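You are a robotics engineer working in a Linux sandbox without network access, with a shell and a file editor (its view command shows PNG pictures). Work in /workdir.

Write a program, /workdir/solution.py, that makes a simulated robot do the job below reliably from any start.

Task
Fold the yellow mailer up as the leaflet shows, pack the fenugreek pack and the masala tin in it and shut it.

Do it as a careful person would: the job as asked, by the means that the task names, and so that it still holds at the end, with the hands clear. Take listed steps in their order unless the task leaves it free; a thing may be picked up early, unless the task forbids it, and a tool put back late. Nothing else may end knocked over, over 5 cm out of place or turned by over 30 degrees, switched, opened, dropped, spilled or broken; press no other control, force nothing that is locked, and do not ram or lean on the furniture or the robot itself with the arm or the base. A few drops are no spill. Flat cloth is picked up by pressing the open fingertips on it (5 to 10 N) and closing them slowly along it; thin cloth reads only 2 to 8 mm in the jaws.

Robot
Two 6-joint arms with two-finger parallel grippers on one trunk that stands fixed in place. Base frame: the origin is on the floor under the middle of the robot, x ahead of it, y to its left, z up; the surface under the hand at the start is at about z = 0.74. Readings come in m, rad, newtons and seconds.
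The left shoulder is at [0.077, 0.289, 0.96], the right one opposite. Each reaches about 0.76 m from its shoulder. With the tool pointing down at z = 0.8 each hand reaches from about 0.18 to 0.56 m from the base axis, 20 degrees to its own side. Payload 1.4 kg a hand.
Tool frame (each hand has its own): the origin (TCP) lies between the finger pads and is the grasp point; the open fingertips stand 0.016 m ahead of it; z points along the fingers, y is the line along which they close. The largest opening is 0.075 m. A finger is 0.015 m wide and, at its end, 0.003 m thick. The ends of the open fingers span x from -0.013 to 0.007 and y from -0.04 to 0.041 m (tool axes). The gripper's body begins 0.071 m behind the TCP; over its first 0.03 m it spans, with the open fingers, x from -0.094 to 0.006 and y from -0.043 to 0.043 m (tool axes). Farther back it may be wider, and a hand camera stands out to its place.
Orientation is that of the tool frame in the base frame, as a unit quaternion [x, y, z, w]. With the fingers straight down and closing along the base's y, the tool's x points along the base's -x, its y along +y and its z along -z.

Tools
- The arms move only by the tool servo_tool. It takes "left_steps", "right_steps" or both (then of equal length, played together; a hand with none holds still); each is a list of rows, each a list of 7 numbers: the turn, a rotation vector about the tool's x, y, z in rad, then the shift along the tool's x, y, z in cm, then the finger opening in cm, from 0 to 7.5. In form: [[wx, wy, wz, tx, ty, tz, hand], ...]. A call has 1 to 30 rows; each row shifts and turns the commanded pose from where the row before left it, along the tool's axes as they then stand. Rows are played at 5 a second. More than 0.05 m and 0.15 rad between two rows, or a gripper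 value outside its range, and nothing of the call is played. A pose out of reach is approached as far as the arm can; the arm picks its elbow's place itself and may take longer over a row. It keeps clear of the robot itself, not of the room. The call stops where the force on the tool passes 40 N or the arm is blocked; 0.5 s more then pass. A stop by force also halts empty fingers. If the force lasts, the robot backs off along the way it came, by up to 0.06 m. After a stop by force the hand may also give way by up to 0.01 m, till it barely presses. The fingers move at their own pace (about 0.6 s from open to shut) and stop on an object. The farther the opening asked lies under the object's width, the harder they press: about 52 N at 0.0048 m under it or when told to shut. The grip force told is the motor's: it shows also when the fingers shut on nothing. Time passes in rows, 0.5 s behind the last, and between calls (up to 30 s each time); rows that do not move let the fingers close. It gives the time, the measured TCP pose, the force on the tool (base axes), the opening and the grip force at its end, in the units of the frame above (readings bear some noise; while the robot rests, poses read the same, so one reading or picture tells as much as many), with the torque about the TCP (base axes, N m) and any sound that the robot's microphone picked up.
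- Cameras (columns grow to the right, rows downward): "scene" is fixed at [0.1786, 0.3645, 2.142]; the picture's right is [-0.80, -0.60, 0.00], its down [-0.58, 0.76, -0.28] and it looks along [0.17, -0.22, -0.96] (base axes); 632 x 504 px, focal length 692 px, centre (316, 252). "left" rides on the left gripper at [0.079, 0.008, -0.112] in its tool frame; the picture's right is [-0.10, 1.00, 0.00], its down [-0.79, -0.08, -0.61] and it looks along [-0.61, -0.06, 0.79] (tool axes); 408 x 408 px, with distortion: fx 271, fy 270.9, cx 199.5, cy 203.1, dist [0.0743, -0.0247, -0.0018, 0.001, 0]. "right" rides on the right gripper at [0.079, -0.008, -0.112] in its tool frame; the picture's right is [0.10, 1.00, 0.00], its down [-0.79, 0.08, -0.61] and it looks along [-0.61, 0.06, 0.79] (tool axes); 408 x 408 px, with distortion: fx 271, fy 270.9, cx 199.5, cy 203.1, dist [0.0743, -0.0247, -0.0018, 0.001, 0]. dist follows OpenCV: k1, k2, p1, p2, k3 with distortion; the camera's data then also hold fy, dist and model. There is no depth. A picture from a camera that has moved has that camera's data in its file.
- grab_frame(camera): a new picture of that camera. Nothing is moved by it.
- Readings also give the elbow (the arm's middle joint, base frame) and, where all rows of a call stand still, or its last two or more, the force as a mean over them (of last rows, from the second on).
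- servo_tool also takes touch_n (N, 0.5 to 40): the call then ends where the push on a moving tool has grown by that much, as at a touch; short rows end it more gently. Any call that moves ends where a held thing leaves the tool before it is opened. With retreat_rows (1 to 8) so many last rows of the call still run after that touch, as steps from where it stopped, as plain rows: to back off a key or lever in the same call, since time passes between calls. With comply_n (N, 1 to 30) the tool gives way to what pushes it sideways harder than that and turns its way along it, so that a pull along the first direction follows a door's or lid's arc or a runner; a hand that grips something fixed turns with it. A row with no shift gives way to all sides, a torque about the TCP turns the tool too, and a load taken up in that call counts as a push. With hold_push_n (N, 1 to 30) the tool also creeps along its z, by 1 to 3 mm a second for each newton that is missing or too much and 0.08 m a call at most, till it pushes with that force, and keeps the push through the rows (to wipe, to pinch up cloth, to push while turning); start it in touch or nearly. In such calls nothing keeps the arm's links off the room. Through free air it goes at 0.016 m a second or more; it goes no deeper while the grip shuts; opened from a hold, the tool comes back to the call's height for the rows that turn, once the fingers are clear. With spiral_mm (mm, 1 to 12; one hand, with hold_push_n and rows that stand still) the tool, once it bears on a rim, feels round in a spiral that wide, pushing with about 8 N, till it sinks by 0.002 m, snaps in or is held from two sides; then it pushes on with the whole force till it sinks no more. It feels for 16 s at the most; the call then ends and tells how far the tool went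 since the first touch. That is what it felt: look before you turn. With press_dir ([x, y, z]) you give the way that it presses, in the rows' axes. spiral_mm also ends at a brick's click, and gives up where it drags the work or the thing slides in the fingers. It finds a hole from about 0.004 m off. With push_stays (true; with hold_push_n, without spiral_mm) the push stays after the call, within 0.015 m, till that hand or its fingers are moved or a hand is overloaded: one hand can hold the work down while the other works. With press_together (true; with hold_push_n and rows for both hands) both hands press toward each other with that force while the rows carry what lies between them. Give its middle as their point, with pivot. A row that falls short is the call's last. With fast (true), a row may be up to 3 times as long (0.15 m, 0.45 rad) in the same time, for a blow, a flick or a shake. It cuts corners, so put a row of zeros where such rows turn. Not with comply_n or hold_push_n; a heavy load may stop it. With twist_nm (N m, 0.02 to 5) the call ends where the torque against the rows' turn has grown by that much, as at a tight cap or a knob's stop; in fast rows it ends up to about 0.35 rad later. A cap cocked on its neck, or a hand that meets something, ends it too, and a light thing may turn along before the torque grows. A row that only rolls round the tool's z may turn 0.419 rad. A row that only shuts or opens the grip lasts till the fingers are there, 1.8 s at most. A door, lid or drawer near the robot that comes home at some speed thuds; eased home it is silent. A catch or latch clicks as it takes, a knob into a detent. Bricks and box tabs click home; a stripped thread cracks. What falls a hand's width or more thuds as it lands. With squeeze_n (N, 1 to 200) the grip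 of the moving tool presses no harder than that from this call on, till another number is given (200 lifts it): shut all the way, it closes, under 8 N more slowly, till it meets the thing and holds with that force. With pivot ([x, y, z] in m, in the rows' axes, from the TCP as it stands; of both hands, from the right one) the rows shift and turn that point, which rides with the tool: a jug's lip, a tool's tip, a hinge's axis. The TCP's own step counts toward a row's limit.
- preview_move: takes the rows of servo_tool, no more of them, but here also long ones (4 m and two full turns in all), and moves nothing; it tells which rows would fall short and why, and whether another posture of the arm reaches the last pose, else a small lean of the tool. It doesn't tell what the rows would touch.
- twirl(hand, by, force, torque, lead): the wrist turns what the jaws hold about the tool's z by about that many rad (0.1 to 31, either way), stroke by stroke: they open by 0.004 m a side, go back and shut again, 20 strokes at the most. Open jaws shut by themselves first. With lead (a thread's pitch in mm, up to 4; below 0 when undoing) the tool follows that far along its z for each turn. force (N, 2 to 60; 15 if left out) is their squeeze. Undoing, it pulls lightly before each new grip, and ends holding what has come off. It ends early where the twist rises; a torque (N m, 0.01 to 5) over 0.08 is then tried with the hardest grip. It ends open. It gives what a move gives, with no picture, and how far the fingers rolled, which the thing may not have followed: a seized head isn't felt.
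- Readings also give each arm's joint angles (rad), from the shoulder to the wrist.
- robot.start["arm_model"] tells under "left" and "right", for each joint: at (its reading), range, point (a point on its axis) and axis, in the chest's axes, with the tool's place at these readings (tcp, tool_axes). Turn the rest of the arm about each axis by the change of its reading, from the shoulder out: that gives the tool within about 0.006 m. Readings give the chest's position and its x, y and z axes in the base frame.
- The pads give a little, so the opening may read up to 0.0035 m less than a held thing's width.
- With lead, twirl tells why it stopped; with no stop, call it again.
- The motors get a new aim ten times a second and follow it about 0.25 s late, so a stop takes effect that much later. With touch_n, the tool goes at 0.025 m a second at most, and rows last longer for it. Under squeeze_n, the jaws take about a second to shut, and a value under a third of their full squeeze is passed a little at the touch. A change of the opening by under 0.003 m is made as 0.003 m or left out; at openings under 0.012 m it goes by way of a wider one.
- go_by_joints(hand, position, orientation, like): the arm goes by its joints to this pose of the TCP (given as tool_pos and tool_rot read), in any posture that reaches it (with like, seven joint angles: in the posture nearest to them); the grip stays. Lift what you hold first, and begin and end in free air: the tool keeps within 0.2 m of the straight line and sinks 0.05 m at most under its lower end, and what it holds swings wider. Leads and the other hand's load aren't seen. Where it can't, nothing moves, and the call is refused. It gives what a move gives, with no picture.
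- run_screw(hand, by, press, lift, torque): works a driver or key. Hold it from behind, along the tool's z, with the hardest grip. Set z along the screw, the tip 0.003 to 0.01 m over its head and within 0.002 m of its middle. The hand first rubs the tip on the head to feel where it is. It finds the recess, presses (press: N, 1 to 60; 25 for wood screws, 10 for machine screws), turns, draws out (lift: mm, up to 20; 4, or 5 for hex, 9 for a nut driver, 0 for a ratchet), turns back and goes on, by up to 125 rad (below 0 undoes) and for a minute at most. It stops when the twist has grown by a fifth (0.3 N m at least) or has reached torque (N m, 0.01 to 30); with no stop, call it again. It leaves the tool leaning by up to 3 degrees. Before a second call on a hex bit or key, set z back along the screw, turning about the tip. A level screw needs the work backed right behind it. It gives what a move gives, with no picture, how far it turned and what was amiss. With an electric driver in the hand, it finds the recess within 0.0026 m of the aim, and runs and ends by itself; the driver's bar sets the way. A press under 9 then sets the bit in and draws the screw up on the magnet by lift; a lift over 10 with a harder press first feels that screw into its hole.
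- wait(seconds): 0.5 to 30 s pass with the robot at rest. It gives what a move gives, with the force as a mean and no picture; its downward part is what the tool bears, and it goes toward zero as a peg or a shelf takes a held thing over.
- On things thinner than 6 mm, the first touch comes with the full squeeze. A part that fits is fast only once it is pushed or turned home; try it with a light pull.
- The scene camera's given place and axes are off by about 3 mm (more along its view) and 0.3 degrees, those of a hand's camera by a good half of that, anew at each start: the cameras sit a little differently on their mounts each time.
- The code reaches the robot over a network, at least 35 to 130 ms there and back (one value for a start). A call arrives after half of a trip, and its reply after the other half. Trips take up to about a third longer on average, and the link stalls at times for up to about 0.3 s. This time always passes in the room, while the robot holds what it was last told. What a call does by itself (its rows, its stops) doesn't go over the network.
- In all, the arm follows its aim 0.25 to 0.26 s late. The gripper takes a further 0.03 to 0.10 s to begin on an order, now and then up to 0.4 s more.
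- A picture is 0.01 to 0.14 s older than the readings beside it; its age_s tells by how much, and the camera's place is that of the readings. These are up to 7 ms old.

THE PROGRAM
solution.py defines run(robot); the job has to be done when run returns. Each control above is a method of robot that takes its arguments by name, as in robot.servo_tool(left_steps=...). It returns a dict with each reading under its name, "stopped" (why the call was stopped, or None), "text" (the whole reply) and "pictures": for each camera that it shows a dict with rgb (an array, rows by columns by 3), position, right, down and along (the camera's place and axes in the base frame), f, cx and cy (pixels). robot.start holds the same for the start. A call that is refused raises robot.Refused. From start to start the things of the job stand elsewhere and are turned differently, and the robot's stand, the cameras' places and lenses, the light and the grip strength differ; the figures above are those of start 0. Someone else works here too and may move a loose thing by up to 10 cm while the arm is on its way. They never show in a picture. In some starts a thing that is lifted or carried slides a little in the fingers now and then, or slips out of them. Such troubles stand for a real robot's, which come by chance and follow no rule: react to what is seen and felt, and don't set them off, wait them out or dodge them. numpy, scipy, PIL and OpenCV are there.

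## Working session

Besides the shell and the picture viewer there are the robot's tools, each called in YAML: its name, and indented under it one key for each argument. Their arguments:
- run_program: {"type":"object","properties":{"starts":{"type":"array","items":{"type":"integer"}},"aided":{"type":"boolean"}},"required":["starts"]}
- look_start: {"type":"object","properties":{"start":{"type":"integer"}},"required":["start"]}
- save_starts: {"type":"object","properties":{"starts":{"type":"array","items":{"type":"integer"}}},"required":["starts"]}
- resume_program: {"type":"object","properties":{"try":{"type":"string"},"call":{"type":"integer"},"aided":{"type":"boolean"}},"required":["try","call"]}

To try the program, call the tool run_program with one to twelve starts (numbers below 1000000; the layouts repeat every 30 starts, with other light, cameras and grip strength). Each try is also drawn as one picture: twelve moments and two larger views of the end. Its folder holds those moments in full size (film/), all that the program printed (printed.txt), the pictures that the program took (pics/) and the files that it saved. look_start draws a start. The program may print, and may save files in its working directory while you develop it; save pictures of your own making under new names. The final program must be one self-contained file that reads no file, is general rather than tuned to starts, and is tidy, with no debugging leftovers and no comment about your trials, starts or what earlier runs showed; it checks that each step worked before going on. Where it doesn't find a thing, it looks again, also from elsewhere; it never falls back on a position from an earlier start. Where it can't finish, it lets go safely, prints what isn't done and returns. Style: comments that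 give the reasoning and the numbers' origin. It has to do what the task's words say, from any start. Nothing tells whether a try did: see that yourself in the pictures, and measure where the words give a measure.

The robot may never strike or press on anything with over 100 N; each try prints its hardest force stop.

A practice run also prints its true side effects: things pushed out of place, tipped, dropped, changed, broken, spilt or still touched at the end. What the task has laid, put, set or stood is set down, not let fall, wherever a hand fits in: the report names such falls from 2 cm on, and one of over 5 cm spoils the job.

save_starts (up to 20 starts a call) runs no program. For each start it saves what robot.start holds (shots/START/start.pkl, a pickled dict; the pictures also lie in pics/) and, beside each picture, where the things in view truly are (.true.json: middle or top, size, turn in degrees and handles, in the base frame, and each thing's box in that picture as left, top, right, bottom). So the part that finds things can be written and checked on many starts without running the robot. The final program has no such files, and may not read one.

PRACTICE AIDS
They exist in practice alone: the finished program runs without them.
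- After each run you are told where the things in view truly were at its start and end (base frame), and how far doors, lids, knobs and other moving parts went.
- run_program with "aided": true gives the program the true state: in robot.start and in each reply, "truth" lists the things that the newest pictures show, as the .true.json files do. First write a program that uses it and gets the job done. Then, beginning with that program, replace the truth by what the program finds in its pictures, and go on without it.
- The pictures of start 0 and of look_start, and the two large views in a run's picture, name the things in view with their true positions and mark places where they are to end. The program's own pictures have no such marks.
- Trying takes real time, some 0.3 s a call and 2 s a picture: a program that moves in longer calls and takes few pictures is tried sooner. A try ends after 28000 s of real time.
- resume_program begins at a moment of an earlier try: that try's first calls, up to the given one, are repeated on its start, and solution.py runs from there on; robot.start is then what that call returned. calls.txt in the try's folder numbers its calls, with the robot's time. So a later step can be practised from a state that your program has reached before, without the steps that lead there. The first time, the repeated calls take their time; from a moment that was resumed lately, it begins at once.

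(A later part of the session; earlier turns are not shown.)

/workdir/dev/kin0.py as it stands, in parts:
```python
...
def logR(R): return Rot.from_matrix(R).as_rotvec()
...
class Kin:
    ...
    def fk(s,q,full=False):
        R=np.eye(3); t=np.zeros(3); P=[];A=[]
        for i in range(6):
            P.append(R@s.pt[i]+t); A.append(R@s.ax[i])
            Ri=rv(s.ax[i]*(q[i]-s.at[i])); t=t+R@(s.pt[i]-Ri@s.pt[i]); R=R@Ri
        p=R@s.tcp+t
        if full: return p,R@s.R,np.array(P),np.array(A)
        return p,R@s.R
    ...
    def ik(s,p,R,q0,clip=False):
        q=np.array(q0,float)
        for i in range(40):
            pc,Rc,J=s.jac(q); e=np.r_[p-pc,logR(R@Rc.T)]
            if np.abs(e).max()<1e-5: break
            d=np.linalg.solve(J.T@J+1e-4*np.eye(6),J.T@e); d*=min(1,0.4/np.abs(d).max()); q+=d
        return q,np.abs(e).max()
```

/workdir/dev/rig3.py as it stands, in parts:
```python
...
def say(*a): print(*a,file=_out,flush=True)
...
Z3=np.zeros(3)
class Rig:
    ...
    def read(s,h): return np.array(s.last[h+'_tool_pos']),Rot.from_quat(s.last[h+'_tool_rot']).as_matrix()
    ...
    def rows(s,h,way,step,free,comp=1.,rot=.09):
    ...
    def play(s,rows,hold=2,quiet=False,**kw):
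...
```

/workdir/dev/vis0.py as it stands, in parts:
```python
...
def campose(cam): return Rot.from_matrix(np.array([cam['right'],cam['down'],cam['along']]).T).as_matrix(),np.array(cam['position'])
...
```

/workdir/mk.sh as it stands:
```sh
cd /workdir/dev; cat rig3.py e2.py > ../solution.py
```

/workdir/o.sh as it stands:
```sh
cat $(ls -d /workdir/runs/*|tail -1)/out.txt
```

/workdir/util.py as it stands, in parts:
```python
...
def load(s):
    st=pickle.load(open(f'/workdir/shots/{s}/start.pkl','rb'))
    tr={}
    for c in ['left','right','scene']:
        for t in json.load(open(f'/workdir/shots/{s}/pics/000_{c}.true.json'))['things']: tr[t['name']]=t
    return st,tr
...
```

View /workdir/v/a.png

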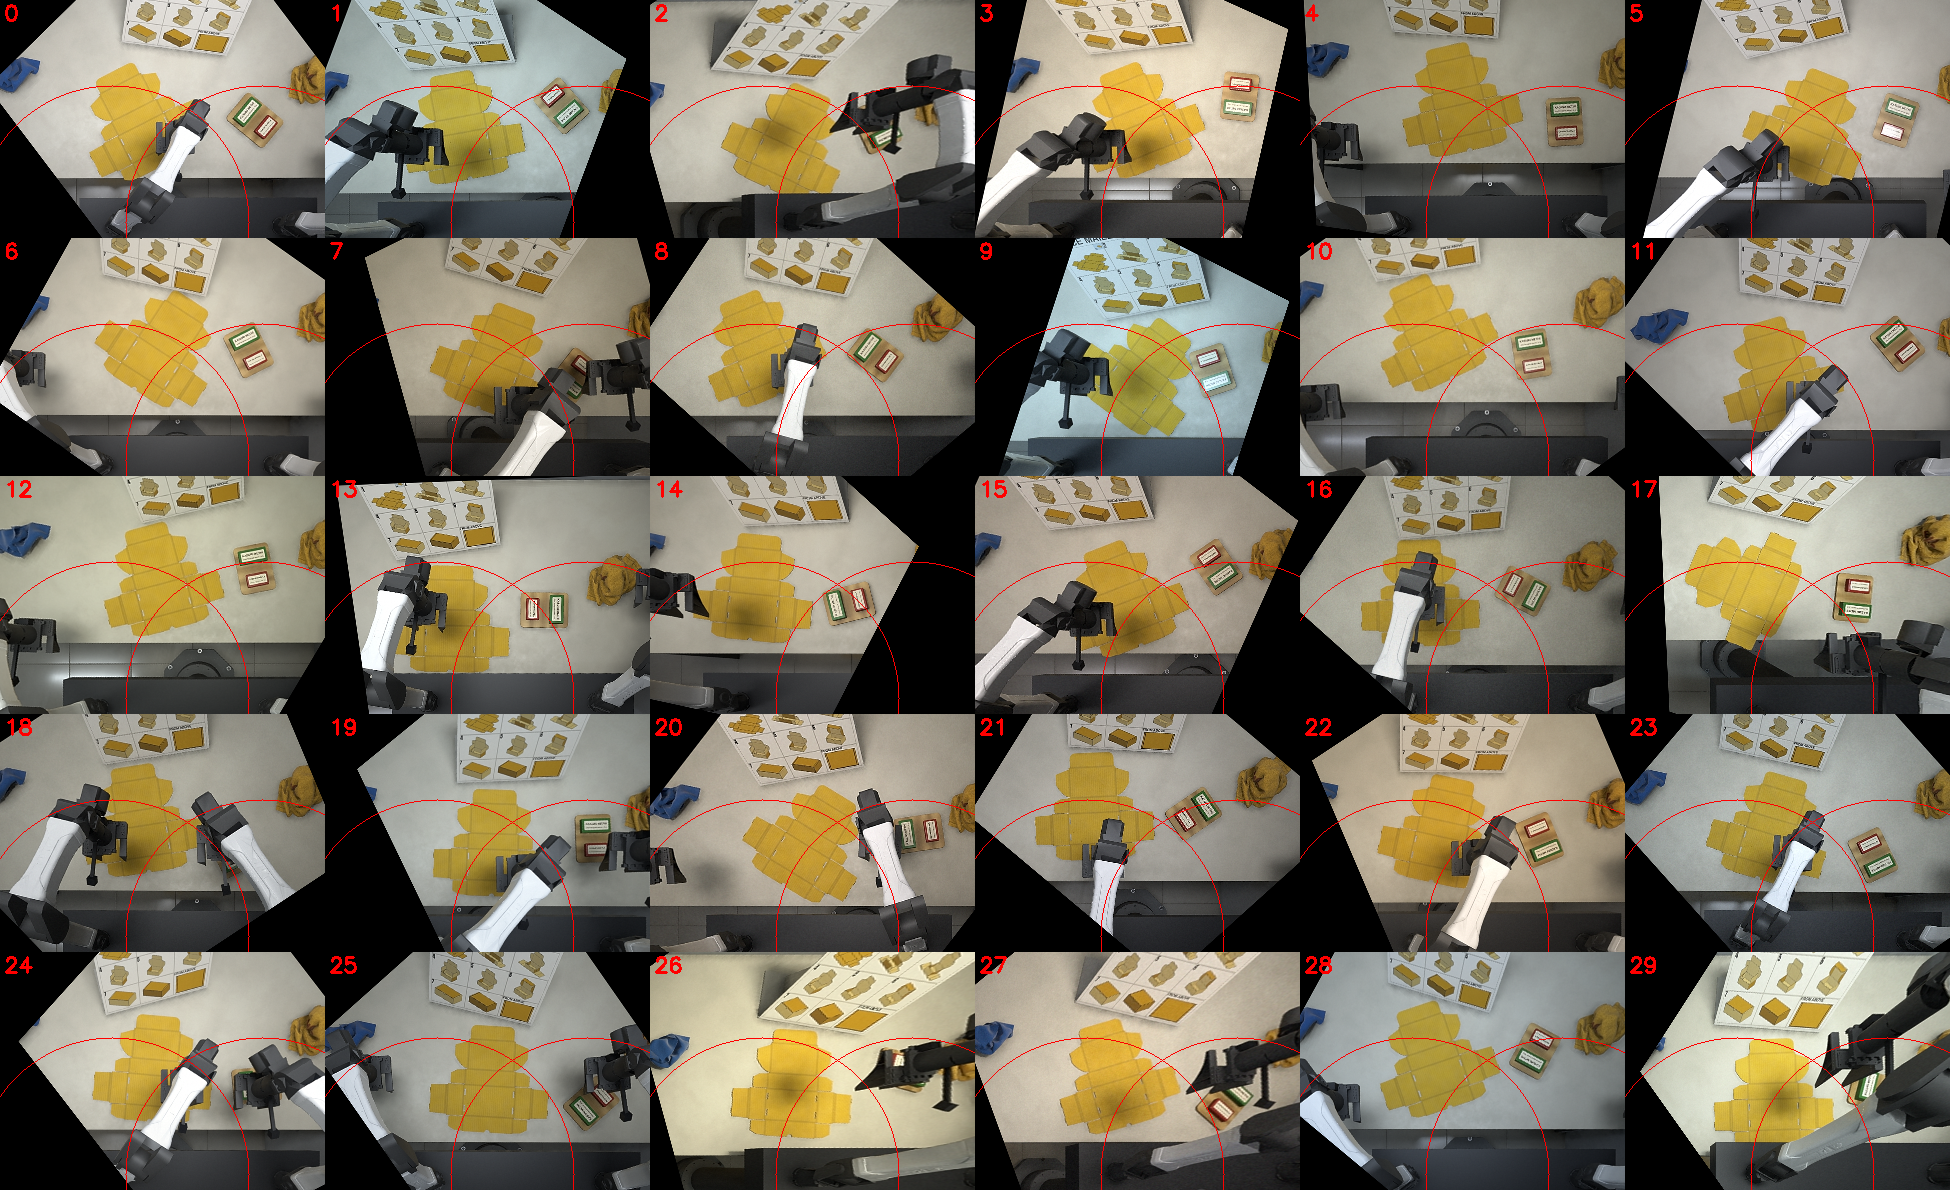

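```bash
cd /workdir/dev; cat > e2.py <<'E'
def row(p0,R0,p,R,g): return [float(x) for x in list(logR(R0.T@R))+list(R0.T@(p-p0)*100)+[g]]
def main(robot):
    g=Rig(robot)
    PL=np.array([.36,.0,.95]); PR=np.array([.36,-.3,.95])
    g.play({L:g.rows(L,[(PL+[0,.15,0],DOWN,0,Z3)],.04,True),R:g.rows(R,[(PR,DOWN,0,Z3)],.04,True)})
    c={h:g.K[h].fk(g.c[h]) for h in(L,R)}
    for RL,RR,dz in((DOWN,DOWN,0),(DOWN,Rx(1.2)@DOWN,0),(DOWN,Rx(1.2)@DOWN,.09)):
        l=[row(*c[L],PL,RL,0)]; p=PR+[0,0,dz]; r=[row(*c[R],p,RR,0)]
        for i in range(29):
            l.append([0]*7); r.append(row(p,RR,p+[0,.01,0],RR,0))
        t=time.time(); o=robot.preview_move(left_steps=l,right_steps=r); say(time.time()-t,{k:v for k,v in o.items() if k!='text'}.keys(),o['text'][:1200])
E
sh ../mk.sh
```

```text
(no output)
```

run_program:
  starts: [19]
  aided: true

```text
start 19: the program ran to its end; ended at 2 s after 4 calls; force stops 0; side effects: none; picture: runs/021_start19/film.png
truly, at the start (base frame, m): yellow mailer middle [0.354, 0.083, 0.741], turned -92.0 degrees; fenugreek pack middle [0.507, -0.314, 0.758], turned -88.0 degrees; yellow mailer inside top [0.358, 0.083, 0.743], turned -92.0 degrees; masala tin middle [0.413, -0.318, 0.758], turned -88.0 degrees; yellow mailer front wall middle [0.261, 0.086, 0.741], turned to 0.0 degrees (shut 90.0, open 0.0); yellow mailer right front ear middle [0.258, -0.042, 0.741], turned to -0.0 degrees (shut 90.0, open 0.0); yellow mailer right outer wall middle [0.35, -0.052, 0.741], turned to 0.0 degrees (shut 90.0, open 0.0); yellow mailer left front ear middle [0.266, 0.213, 0.741], turned to -0.0 degrees (shut 90.0, open 0.0); yellow mailer right inner wall middle [0.348, -0.121, 0.741], turned to 0.0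 degrees (shut 90.0, open 0.0); yellow mailer right wall top middle [0.349, -0.087, 0.741], turned to 0.0 degrees (shut 90.0, open 0.0); yellow mailer left outer wall middle [0.358, 0.218, 0.741], turned to 0.0 degrees (shut 90.0, open 0.0); yellow mailer back wall middle [0.447, 0.08, 0.741], turned to -0.0 degrees (shut 90.0, open 0.0); bamboo board middle [0.46, -0.316, 0.744], turned -88.0 degrees; yellow mailer right back ear middle [0.442, -0.047, 0.741], turned to 0.0 degrees (shut 90.0, open 0.0); yellow mailer left wall top middle [0.359, 0.253, 0.741], turned to 0.0 degrees (shut 90.0, open 0.0); yellow mailer left back ear middle [0.45, 0.208, 0.741], turned to 0.0 degrees (shut 90.0, open 0.0)
truly, at the end (base frame, m): yellow mailer middle [0.354, 0.083, 0.741], turned -92.0 degrees; fenugreek pack middle [0.507, -0.314, 0.758], turned -88.0 degrees; yellow mailer inside top [0.358, 0.083, 0.743], turned -92.0 degrees; masala tin middle [0.413, -0.318, 0.758], turned -88.0 degrees; yellow mailer left outer wall middle [0.358, 0.218, 0.741], turned to 0.0 degrees (shut 90.0, open 0.0); bamboo board middle [0.46, -0.316, 0.744], turned -88.0 degrees; yellow mailer left wall top middle [0.359, 0.253, 0.741], turned to 0.0 degrees (shut 90.0, open 0.0); yellow mailer left back ear middle [0.45, 0.208, 0.741], turned to 0.0 degrees (shut 90.0, open 0.0); yellow mailer back wall middle [0.447, 0.08, 0.741], turned to -0.0 degrees (shut 90.0, open 0.0); yellow mailer left front ear middle [0.266, 0.213, 0.741], turned to -0.0 degrees (shut 90.0, open 0.0); yellow mailer front wall middle [0.261, 0.086, 0.741], turned to 0.0 degrees (shut 90.0, open 0.0); yellow mailer left inner wall middle [0.36, 0.287, 0.741], turned to 0.0 degrees (shut 90.0, open 0.0);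 yellow mailer right inner wall middle [0.348, -0.121, 0.741], turned to 0.0 degrees (shut 90.0, open 0.0); yellow mailer left lid wing middle [0.543, 0.193, 0.741], turned to 0.0 degrees (shut 90.0, open 0.0); yellow mailer lid middle [0.538, 0.077, 0.741], turned to -0.0 degrees (shut 90.0, open 0.0); yellow mailer right outer wall middle [0.35, -0.052, 0.741], turned to 0.0 degrees (shut 90.0, open 0.0)
truly, parts that move: yellow mailer front wall turns from 90 (shut) to 0 (open) degrees: 0 at the start, 0 to 0 on the way, 0 at the end; yellow mailer right front ear turns from 90 (shut) to 0 (open) degrees: -0 at the start, -0 to -0 on the way, -0 at the end; yellow mailer right outer wall turns from 90 (shut) to 0 (open) degrees: 0 at the start, 0 to 0 on the way, 0 at the end; yellow mailer left front ear turns from 90 (shut) to 0 (open) degrees: -0 at the start, -0 to -0 on the way, -0 at the end; yellow mailer right inner wall turns from 90 (shut) to 0 (open) degrees: 0 at the start, 0 to 0 on the way, 0 at the end; yellow mailer right wall top turns from 90 (shut) to 0 (open) degrees: 0 at the start, 0 to 0 on the way, 0 at the end; yellow mailer left outer wall turns from 90 (shut) to 0 (open) degrees: 0 at the start, 0 to 0 on the way, 0 at the end; yellow mailer back wall turns from 90 (shut) to 0 (open) degrees: -0 at the start, -0 to -0 on the way, -0 at the end
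```

```bash
sh /workdir/o.sh
```

```text
1 l -72 6 191.0 r 0 0 0 F -1 -4 -2 w0 | r 384 18 190.2 r -1 -0 -0 F -0 -4 -1 w0 |  
0.22518706321716309 dict_keys(['stopped', 'right hand would fall short', 'truth', 'pictures']) right hand would fall short: row 18, 19, 20, 21, 22, 23, 24, 25, 26, 27, 28, 29, 30 (row 18: the arm would meet the other arm; short by 0.011 m and 0.0 rad; another posture of the arm reaches the last pose)
0.1896505355834961 dict_keys(['stopped', 'right hand would fall short', 'truth', 'pictures']) right hand would fall short: row 1, 2, 3, 4, 5 (row 1: joint 4 at its end (1 is at the shoulder); short by 0.002 m and 0.227 rad; another posture of the arm reaches the last pose)
0.25650787353515625 dict_keys(['stopped', 'right hand would fall short', 'truth', 'pictures']) right hand would fall short: row 1, 2, 3, 4, 5, 6, 7, 8, 9, 10, 11, 29, 30 (row 1: joint 4 at its end (1 is at the shoulder); short by 0.043 m and 0.541 rad; another posture of the arm reaches the last pose)
```

```bash
cd /workdir/dev; cat > e2.py <<'E'
def row(p0,R0,p,R,g): return [float(x) for x in list(logR(R0.T@R))+list(R0.T@(p-p0)*100)+[g]]
def main(robot):
    g=Rig(robot); rng=np.random.default_rng(0)
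    g.play({L:g.rows(L,[([.33,.3,.9],DOWN,0,Z3)],.04,True),R:g.rows(R,[([.33,-.3,.9],DOWN,0,Z3)],.04,True)})
    c={h:g.K[h].fk(g.c[h]) for h in(L,R)}; D=[]
    def ok(h,p,R):
        q,e=g.K[h].ik(p,R,g.c[h]); return e<1e-4 and (q>g.K[h].rng[:,0]+.05).all() and (q<g.K[h].rng[:,1]-.05).all()
    while len(D)<500:
        Rr={}
        for h,s in((L,-1),(R,1)):
            Rr[h]=Rx(s*rng.uniform(-.3,.8))@Ry(-rng.uniform(-.3,.7))@Rz(s*rng.uniform(-.6,1.9))@DOWN
        P=np.array([rng.uniform(.28,.5),rng.uniform(-.1,.2),rng.uniform(.75,.82)]); Q=P+[rng.uniform(-.12,.12),0,rng.uniform(-.03,.1)]
        mv,fx,s=(R,L,1) if rng.random()<.5 else (L,R,-1)
        ps=[Q+[0,-s*(.27-.011*i),0] for i in range(30)]
        if not(ok(fx,P,Rr[fx]) and all(ok(mv,ps[i],Rr[mv]) for i in(0,10,20,29))): continue
        gr=[0.,7.5][int(rng.random()<.3)]
        a=[row(*c[fx],P,Rr[fx],gr)]+[[0]*6+[gr]]*29; b=[row(*c[mv],ps[0],Rr[mv],gr)]+[row(ps[0],Rr[mv],ps[1],Rr[mv],gr)]*29
        try: o=robot.preview_move(**{fx+'_steps':a,mv+'_steps':b})['text']
        except robot.Refused as e: o='REF'+str(e)
        D.append((fx,mv,P,Rr,ps,gr,o))
    pickle.dump(D,open('D.pkl','wb'))
    for d in D[:12]: say(d[1],d[-1][:60],d[-1][-150:])
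E
sh ../mk.sh
```

```text
(no output)
```

resume_program:
  try: "runs/021_start19"
  call: 0
  aided: true

```text
refused: call: 1 to 4 in that try
```

```bash
sh /workdir/o.sh
```

```text
1 l -72 6 191.0 r 0 0 0 F -1 -4 -2 w0 | r 384 18 190.2 r -1 -0 -0 F -0 -4 -1 w0 |  
0.22518706321716309 dict_keys(['stopped', 'right hand would fall short', 'truth', 'pictures']) right hand would fall short: row 18, 19, 20, 21, 22, 23, 24, 25, 26, 27, 28, 29, 30 (row 18: the arm would meet the other arm; short by 0.011 m and 0.0 rad; another posture of the arm reaches the last pose)
0.1896505355834961 dict_keys(['stopped', 'right hand would fall short', 'truth', 'pictures']) right hand would fall short: row 1, 2, 3, 4, 5 (row 1: joint 4 at its end (1 is at the shoulder); short by 0.002 m and 0.227 rad; another posture of the arm reaches the last pose)
0.25650787353515625 dict_keys(['stopped', 'right hand would fall short', 'truth', 'pictures']) right hand would fall short: row 1, 2, 3, 4, 5, 6, 7, 8, 9, 10, 11, 29, 30 (row 1: joint 4 at its end (1 is at the shoulder); short by 0.043 m and 0.541 rad; another posture of the arm reaches the last pose)
```

run_program:
  starts: [19]
  aided: true

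```text
start 19: the program ran to its end; ended at 50 s after 501 calls; force stops 0; side effects: none; picture: runs/022_start19/film.png
truly, at the start (base frame, m): yellow mailer middle [0.354, 0.083, 0.741], turned -92.0 degrees; fenugreek pack middle [0.507, -0.314, 0.758], turned -88.0 degrees; yellow mailer inside top [0.358, 0.083, 0.743], turned -92.0 degrees; masala tin middle [0.413, -0.318, 0.758], turned -88.0 degrees; yellow mailer front wall middle [0.261, 0.086, 0.741], turned to 0.0 degrees (shut 90.0, open 0.0); yellow mailer right front ear middle [0.258, -0.042, 0.741], turned to -0.0 degrees (shut 90.0, open 0.0); yellow mailer right outer wall middle [0.35, -0.052, 0.741], turned to 0.0 degrees (shut 90.0, open 0.0); yellow mailer left front ear middle [0.266, 0.213, 0.741], turned to -0.0 degrees (shut 90.0, open 0.0); yellow mailer right inner wall middle [0.348, -0.121, 0.741], turned to 0.0 degrees (shut 90.0, open 0.0); yellow mailer right wall top middle [0.349, -0.087, 0.741], turned to 0.0 degrees (shut 90.0, open 0.0); yellow mailer left outer wall middle [0.358, 0.218, 0.741], turned to 0.0 degrees (shut 90.0, open 0.0); yellow mailer back wall middle [0.447, 0.08, 0.741], turned to -0.0 degrees (shut 90.0, open 0.0); bamboo board middle [0.46, -0.316, 0.744], turned -88.0 degrees; yellow mailer right back ear middle [0.442, -0.047, 0.741], turned to 0.0 degrees (shut 90.0, open 0.0); yellow mailer left wall top middle [0.359, 0.253, 0.741], turned to 0.0 degrees (shut 90.0, open 0.0); yellow mailer left back ear middle [0.45, 0.208, 0.741], turned to 0.0 degrees (shut 90.0, open 0.0)
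truly, at the end (base frame, m): yellow mailer middle [0.354, 0.083, 0.741], turned -92.0 degrees; fenugreek pack middle [0.507, -0.314, 0.758], turned -88.0 degrees; yellow mailer inside top [0.358, 0.083, 0.743], turned -92.0 degrees; masala tin middle [0.413, -0.318, 0.758], turned -88.0 degrees; yellow mailer left inner wall middle [0.36, 0.287, 0.741], turned to 0.0 degrees (shut 90.0, open 0.0); yellow mailer left wall top middle [0.359, 0.253, 0.741], turned to 0.0 degrees (shut 90.0, open 0.0); yellow mailer left outer wall middle [0.358, 0.218, 0.741], turned to 0.0 degrees (shut 90.0, open 0.0); yellow mailer left front ear middle [0.266, 0.213, 0.741], turned to -0.0 degrees (shut 90.0, open 0.0); bamboo board middle [0.46, -0.316, 0.744], turned -88.0 degrees; yellow mailer left back ear middle [0.45, 0.208, 0.741], turned to 0.0 degrees (shut 90.0, open 0.0); yellow mailer right inner wall middle [0.348, -0.121, 0.741], turned to 0.0 degrees (shut 90.0, open 0.0); yellow mailer right wall top middle [0.349, -0.087, 0.741], turned to 0.0 degrees (shut 90.0, open 0.0); yellow mailer front wall middle [0.261, 0.086, 0.741], turned to 0.0 degrees (shut 90.0, open 0.0); yellow mailer left lid wing middle [0.543, 0.193, 0.741], turned to 0.0 degrees (shut 90.0, open 0.0); yellow mailer right outer wall middle [0.35, -0.052, 0.741], turned to 0.0 degrees (shut 90.0, open 0.0); yellow mailer back wall middle [0.447, 0.08, 0.741], turned to -0.0 degrees (shut 90.0, open 0.0)
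truly, parts that move: yellow mailer front wall turns from 90 (shut) to 0 (open) degrees: 0 at the start, 0 to 0 on the way, 0 at the end; yellow mailer right front ear turns from 90 (shut) to 0 (open) degrees: -0 at the start, -0 to -0 on the way, -0 at the end; yellow mailer right outer wall turns from 90 (shut) to 0 (open) degrees: 0 at the start, 0 to 0 on the way, 0 at the end; yellow mailer left front ear turns from 90 (shut) to 0 (open) degrees: -0 at the start, -0 to -0 on the way, -0 at the end; yellow mailer right inner wall turns from 90 (shut) to 0 (open) degrees: 0 at the start, 0 to 0 on the way, 0 at the end; yellow mailer right wall top turns from 90 (shut) to 0 (open) degrees: 0 at the start, 0 to 0 on the way, 0 at the end; yellow mailer left outer wall turns from 90 (shut) to 0 (open) degrees: 0 at the start, 0 to 0 on the way, 0 at the end; yellow mailer back wall turns from 90 (shut) to 0 (open) degrees: -0 at the start, -0 to -0 on the way, -0 at the end
```

```bash
sh /workdir/o.sh
```

```text
1 l -219 -32 141.3 r -0 1 0 F 0 -3 -1 w0 | r 385 -12 140.6 r -1 -0 -0 F -0 0 2 w0 |  
left left hand would fall short: row 10, 11, 12, 13, 14, 15, 16,   24, 25, 26, 27, 28, 29, 30 (row 10: the arm would meet the other arm; short by 0.007 m and 0.0 rad; another posture of the arm reaches the last pose)
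right right hand would fall short: row 19, 20, 21, 22, 23, 24, 25,  24, 25, 26, 27, 28, 29, 30 (row 19: the arm would meet the other arm; short by 0.012 m and 0.0 rad; another posture of the arm reaches the last pose)
left every row is in reach every row is in reach
left every row is in reach every row is in reach
left left hand would fall short: row 19, 20, 21, 22, 23, 24, 25,   24, 25, 26, 27, 28, 29, 30 (row 19: the arm would meet the other arm; short by 0.006 m and 0.0 rad; another posture of the arm reaches the last pose)
left left hand would fall short: row 14, 15, 16, 17, 18, 19, 20,  , 24, 25, 26, 27, 28, 29, 30 (row 14: the arm would meet the other arm; short by 0.01 m and 0.0 rad; another posture of the arm reaches the last pose)
left left hand would fall short: row 21, 22, 23, 24, 25, 26, 27,  , 24, 25, 26, 27, 28, 29, 30 (row 21: the arm would meet the other arm; short by 0.01 m and 0.0 rad; another posture of the arm reaches the last pose)
left every row is in reach every row is in reach
left every row is in reach every row is in reach
left left hand would fall short: row 30 (row 30: the arm would me nd would fall short: row 30 (row 30: the arm would meet the other arm; short by 0.008 m and 0.0 rad; another posture of the arm reaches the last pose)
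right right hand would fall short: row 14, 15, 16, 17, 18, 19, 20,  24, 25, 26, 27, 28, 29, 30 (row 14: the arm would meet the other arm; short by 0.005 m and 0.0 rad; another posture of the arm reaches the last pose)
right every row is in reach every row is in reach
```

```bash
cd /workdir/dev; cat > fitc.py <<'E'
import pickle,re
from kin0 import *
from scipy.optimize import least_squares
np.set_printoptions(precision=3,suppress=True,linewidth=170)
D=pickle.load(open('/workdir/runs/022_start19/D.pkl','rb'))
st=pickle.load(open('/workdir/shots/19/start.pkl','rb'))
K={h:Kin(st['arm_model'][h],np.array([0,0,.96])) for h in('left','right')}
S=[]
for fx,mv,P,Rr,ps,gr,o in D:
    m=re.search(r'\(row (\d+): the arm would meet the other arm; short by ([\d.]+)',o)
    if not m or int(m[1])==1 or not o.startswith(mv): continue
    i=int(m[1])-1; d=(ps[1]-ps[0])/.011; p=ps[i]-d*float(m[2])
    E={}
    for h,pp in((fx,P),(mv,p)):
        q=K[h].ik(pp,Rr[h],K[h].at)[0]; E[h]=K[h].fk(q,True)
    S.append((E,gr))
print(len(S))
def segd(a,b,c,d):
    t=np.linspace(0,1,25); X=a[:,None]+(b-a)[:,None]*t[None,:,None]
    e=(d-c)[:,None]; s=np.clip(((X-c[:,None])*e).sum(2)/((e*e).sum(2)+1e-12),0,1)
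    return np.linalg.norm(X-c[:,None]-s[...,None]*e,axis=2).min(1)
A={h:[np.array([s[0][h][k] for s in S]) for k in range(4)] for h in K}
def caps(h,x):
    p,R,P,_=A[h]; T=lambda v:p+R@np.array(v); s=1 if h=='left' else -1
    return [(T([x[0],0,x[1]]),T([x[2],0,x[3]]),x[4]),(T([x[5],s*x[6],x[7]]),T([x[8],s*x[6],x[9]]),x[10]),(P[:,2],P[:,3],x[11]),(P[:,3],P[:,4],x[12]),(T([x[13],x[14],x[15]]),T([x[13],-x[14],x[15]]),x[16])]
def M(x): return np.array([[segd(a,b,c,d)-r-r2 for c,d,r2 in caps('right',x)] for a,b,r in caps('left',x)])
f=lambda x:M(x).min((0,1))
x0=np.array([-.044,-.09,-.044,-.17,.06,.08,.008,-.115,.0,-.13,.04,.05,.05,-.04,.03,-.08,.04])
r=least_squares(lambda x:np.r_[f(x),(x-x0)*.1],x0,loss='soft_l1',f_scale=.003); print(r.x); e=f(r.x); print(np.percentile(e,[0,5,25,50,75,95,100]))
m=M(r.x).reshape(25,-1).argmin(0); print(np.bincount(m,minlength=25).reshape(5,5)); g=np.array([s[1] for s in S]); print(e[g>0].mean(),e[g==0].mean())
E
python3 fitc.py
```

```text
396
[-0.299 -0.278 -0.02  -0.169 -0.033  0.206 -0.066 -0.206 -0.031 -0.039 -0.026  0.038  0.051 -0.081  0.04  -0.07   0.004]
[-0.026 -0.013 -0.006 -0.     0.007  0.012  0.03 ]
[[  0   0   2   8   0]
 [  0   0   0  23   0]
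 [  4   1   0   9   0]
 [  9  24   6 210  48]
 [  0   0   0  46   6]]
-0.0002862881492092214 0.0002486164497373252
```

```bash
cd /workdir/dev; cat > fitc2.py <<'E'
exec(open('fitc.py').read().split('def segd')[0])
A={h:[np.array([s[0][h][k] for s in S]) for k in range(4)] for h in K}
gr=np.array([s[1] for s in S])
def frames(h):
    p,R,P,Ax=A[h]
    def fr(z,y): 
        z=z/np.linalg.norm(z,axis=1)[:,None]; x=np.cross(y,z); x/=np.linalg.norm(x,axis=1)[:,None]; return np.stack([x,np.cross(z,x),z],2)
    return [(p,R),(P[:,3],fr(P[:,3]-P[:,2],Ax[:,3])),(P[:,4],fr(Ax[:,4],Ax[:,3]))]
FR={h:frames(h) for h in K}
init=[(0,-.044,0,-.09,.05),(0,-.044,0,-.15,.05),(0,.08,0,-.112,.04),(0,-.044,.04,-.08,.035),(0,-.044,-.04,-.08,.035),(0,0,0,-.02,.02),(0,.02,0,-.13,.03),(0,-.044,0,-.19,.05),(1,0,0,0,.05),(1,0,0,-.08,.05),(1,0,0,-.16,.05),(2,0,0,0,.05)]
fi=[i[0] for i in init]; x0=np.array([i[1:] for i in init])
def M(x):
    x=x.reshape(-1,4); C={h:np.stack([FR[h][k][0]+FR[h][k][1]@x[i,:3] for i,k in enumerate(fi)],1) for h in K}
    return np.linalg.norm(C['left'][:,:,None]-C['right'][:,None],axis=3)-x[:,3][:,None]-x[:,3]
best=None; rng=np.random.default_rng(0)
for t in range(12):
    x=(x0 if best is None or t<5 else best.x.reshape(-1,4))+rng.normal(0,.008,x0.shape)*(t>0); x=x.ravel()
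    for b in(.008,.003,.001):
        def f(x):
            m=M(x).reshape(len(S),-1); mm=m.min(1); return np.r_[mm-b*np.log(np.exp(-(m-mm[:,None])/b).sum(1)),(x-x0.ravel())*.1]
        r=least_squares(f,x,loss='soft_l1',f_scale=.003,max_nfev=25); x=r.x
    if best is None or r.cost<best.cost: best=r
x=best.x; m=M(x).reshape(len(S),-1); e=m.min(1); n=len(fi); k=m.argmin(1)
print(np.c_[fi,x.reshape(-1,4)*1000,np.bincount(np.r_[k//n,k%n],minlength=n)].round(0)); print(np.percentile(e,[0,5,25,50,75,95,100]),e[gr>0].mean(),e[gr==0].mean())
E
python3 fitc2.py
```

```text
396
[[   0.  -86.  -15.  -62.    9.   51.]
 [   0.  -82.  -22. -109.    8.   25.]
 [   0.   82.   10. -114.    9.   29.]
 [   0.  -75.   40.  -71.    8.   58.]
 [   0.  -55.  -43.  -30.   10.   39.]
 [   0.    4.   49.  -45.   10.   30.]
 [   0.   32.  -32.  -41.   14.   28.]
 [   0.   16.  -49. -189.    1.   10.]
 [   1.    8.    2.   -0.   62.  103.]
 [   1.  -64.  -19.   17.   23.   13.]
 [   1.  -53.    5. -147.   68.    9.]
 [   2.   -1.    1.   -1.   48.  397.]]
[-0.031 -0.008 -0.003  0.     0.003  0.01   0.031] 2.7523103654875404e-05 0.0002864176058498488
```

```bash
cd /workdir/dev; cat > fitc3.py <<'E'
exec(open('fitc.py').read().split('def caps')[0])
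def pts(h):
    p,R,P,_=A[h]; return dict(el=P[:,2],j4=P[:,3],j5=P[:,4],j6=P[:,5],tcp=p,cam=p+R@np.array([.079,0,-.112]))
PL,PR=pts('left'),pts('right')
print({k:(np.einsum('nij,ni->nj',A['left'][1],PL[k]-PL['tcp'])[:3]*1000).round().tolist() for k in('j5','j6')})
segs=[(k,k) for k in PL]+[('el','j4'),('j4','j5'),('j5','j6'),('j5','tcp'),('j6','tcp'),('j4','tcp'),('el','j5'),('el','j6'),('j4','j6')]
o=[]
for a in segs:
    for b in segs:
        if a>b: continue
        d=np.minimum(segd(PL[a[0]],PL[a[1]],PR[b[0]],PR[b[1]]),segd(PR[a[0]],PR[a[1]],PL[b[0]],PL[b[1]])); q=np.percentile(d,[1,10,25,50])
        o.append((q[2]-q[0],a,b,q))
for x in sorted(o,key=lambda x:x[0])[:12]: print(x[1:])
E
python3 fitc3.py
```

```text
396
{'j5': [[-56.0, 38.0, -166.0], [-71.0, 29.0, -166.0], [-61.0, 35.0, -166.0]], 'j6': [[-44.0, 0.0, -131.0], [-44.0, 0.0, -131.0], [-44.0, 0.0, -131.0]]}
(('j4', 'j5'), ('j4', 'j5'), array([0.089, 0.094, 0.1  , 0.11 ]))
(('j4', 'j5'), ('j5', 'j5'), array([0.089, 0.094, 0.1  , 0.11 ]))
(('j4', 'j5'), ('j5', 'j6'), array([0.085, 0.091, 0.097, 0.105]))
(('j5', 'j5'), ('j5', 'j5'), array([0.089, 0.095, 0.102, 0.118]))
(('j5', 'j5'), ('j5', 'j6'), array([0.085, 0.091, 0.098, 0.108]))
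(('j5', 'j6'), ('j5', 'j6'), array([0.084, 0.091, 0.097, 0.108]))
(('j4', 'j4'), ('j5', 'j6'), array([0.103, 0.111, 0.116, 0.135]))
(('j4', 'j4'), ('j5', 'j5'), array([0.103, 0.111, 0.116, 0.135]))
(('j4', 'j4'), ('j4', 'j5'), array([0.103, 0.111, 0.116, 0.134]))
(('el', 'j5'), ('j4', 'j6'), array([0.083, 0.091, 0.099, 0.109]))
(('j4', 'j6'), ('j5', 'j6'), array([0.084, 0.092, 0.099, 0.109]))
(('j4', 'j5'), ('j4', 'j6'), array([0.084, 0.092, 0.1  , 0.109]))
```

```bash
cd /workdir/dev; cat > t.py <<'E'
import pickle
from vis0 import *
np.set_printoptions(precision=1,suppress=True,linewidth=170)
LOG=pickle.load(open('/workdir/runs/012_start19/log.pkl','rb'))[1]
tag,c,rd,r=LOG[0]; cam=r['pictures'][c]; Rc,pc=campose(cam); R=Rot.from_quat(rd['right_tool_rot']).as_matrix(); p=np.array(rd['right_tool_pos'])
Rc=R.T@Rc; pc=R.T@(pc-p); print(pc*1000,cam['f'],cam['cx'],cam['cy'])
def ray(q):
    K=np.array([[cam['f'],0,cam['cx']],[0,cam['fy'],cam['cy']],[0,0,1]]); x=cv2.undistortPoints(np.array([[q]],float)/1.5,K,np.array(cam['dist']))[0,0]; return Rc@np.r_[x,1]
def hit(q,ax,v): d=ray(q); return (pc+d*(v/1000-pc[ax])/d[ax])*1000
print('pad')
for q in[(402,262),(396,280),(393,330),(395,400),(398,460),(400,490),(494,448),(473,420),(432,488),(440,350)]: print(q,hit(q,1,37.5))
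print('back')
for q in[(407,263),(425,295),(460,340),(510,385),(560,425),(580,453),(494,448)]: print(q,hit(q,0,5))
print('rail')
for q in[(0,425),(280,445),(470,512),(500,575),(50,595)]: print(q,hit(q,2,-75))
E
python3 t.py; python3 show.py 20 0 2 -s 2 -n 2
```

```text
[  80.3   -7.3 -112.1] 271.0 199.5 203.1
pad
(402, 262) [ 6.  37.5 14.3]
(396, 280) [-2.3 37.5 15. ]
(393, 330) [-16.5  37.5   2.6]
(395, 400) [-30.6  37.5 -18.7]
(398, 460) [-40.4  37.5 -35.6]
(400, 490) [-44.5  37.5 -43.5]
(494, 448) [ 12.6  37.5 -65.2]
(473, 420) [  9.7  37.5 -56.6]
(432, 488) [-20.3  37.5 -55.7]
(440, 350) [  8.   37.5 -33.2]
back
(407, 263) [ 5.  39.9 15.6]
(425, 295) [ 5.  41.7 -3.9]
(460, 340) [  5.   46.5 -25.1]
(510, 385) [  5.   54.1 -41.1]
(560, 425) [  5.   60.9 -52.5]
(580, 453) [  5.   61.5 -59.6]
(494, 448) [  5.   42.6 -59.9]
rail
(0, 425) [ 26. -45. -75.]
(280, 445) [ 24.   -4.8 -75. ]
(470, 512) [  6.9  31.3 -75. ]
(500, 575) [-19.6  47.2 -75. ]
(50, 595) [-40.2 -54.7 -75. ]
```

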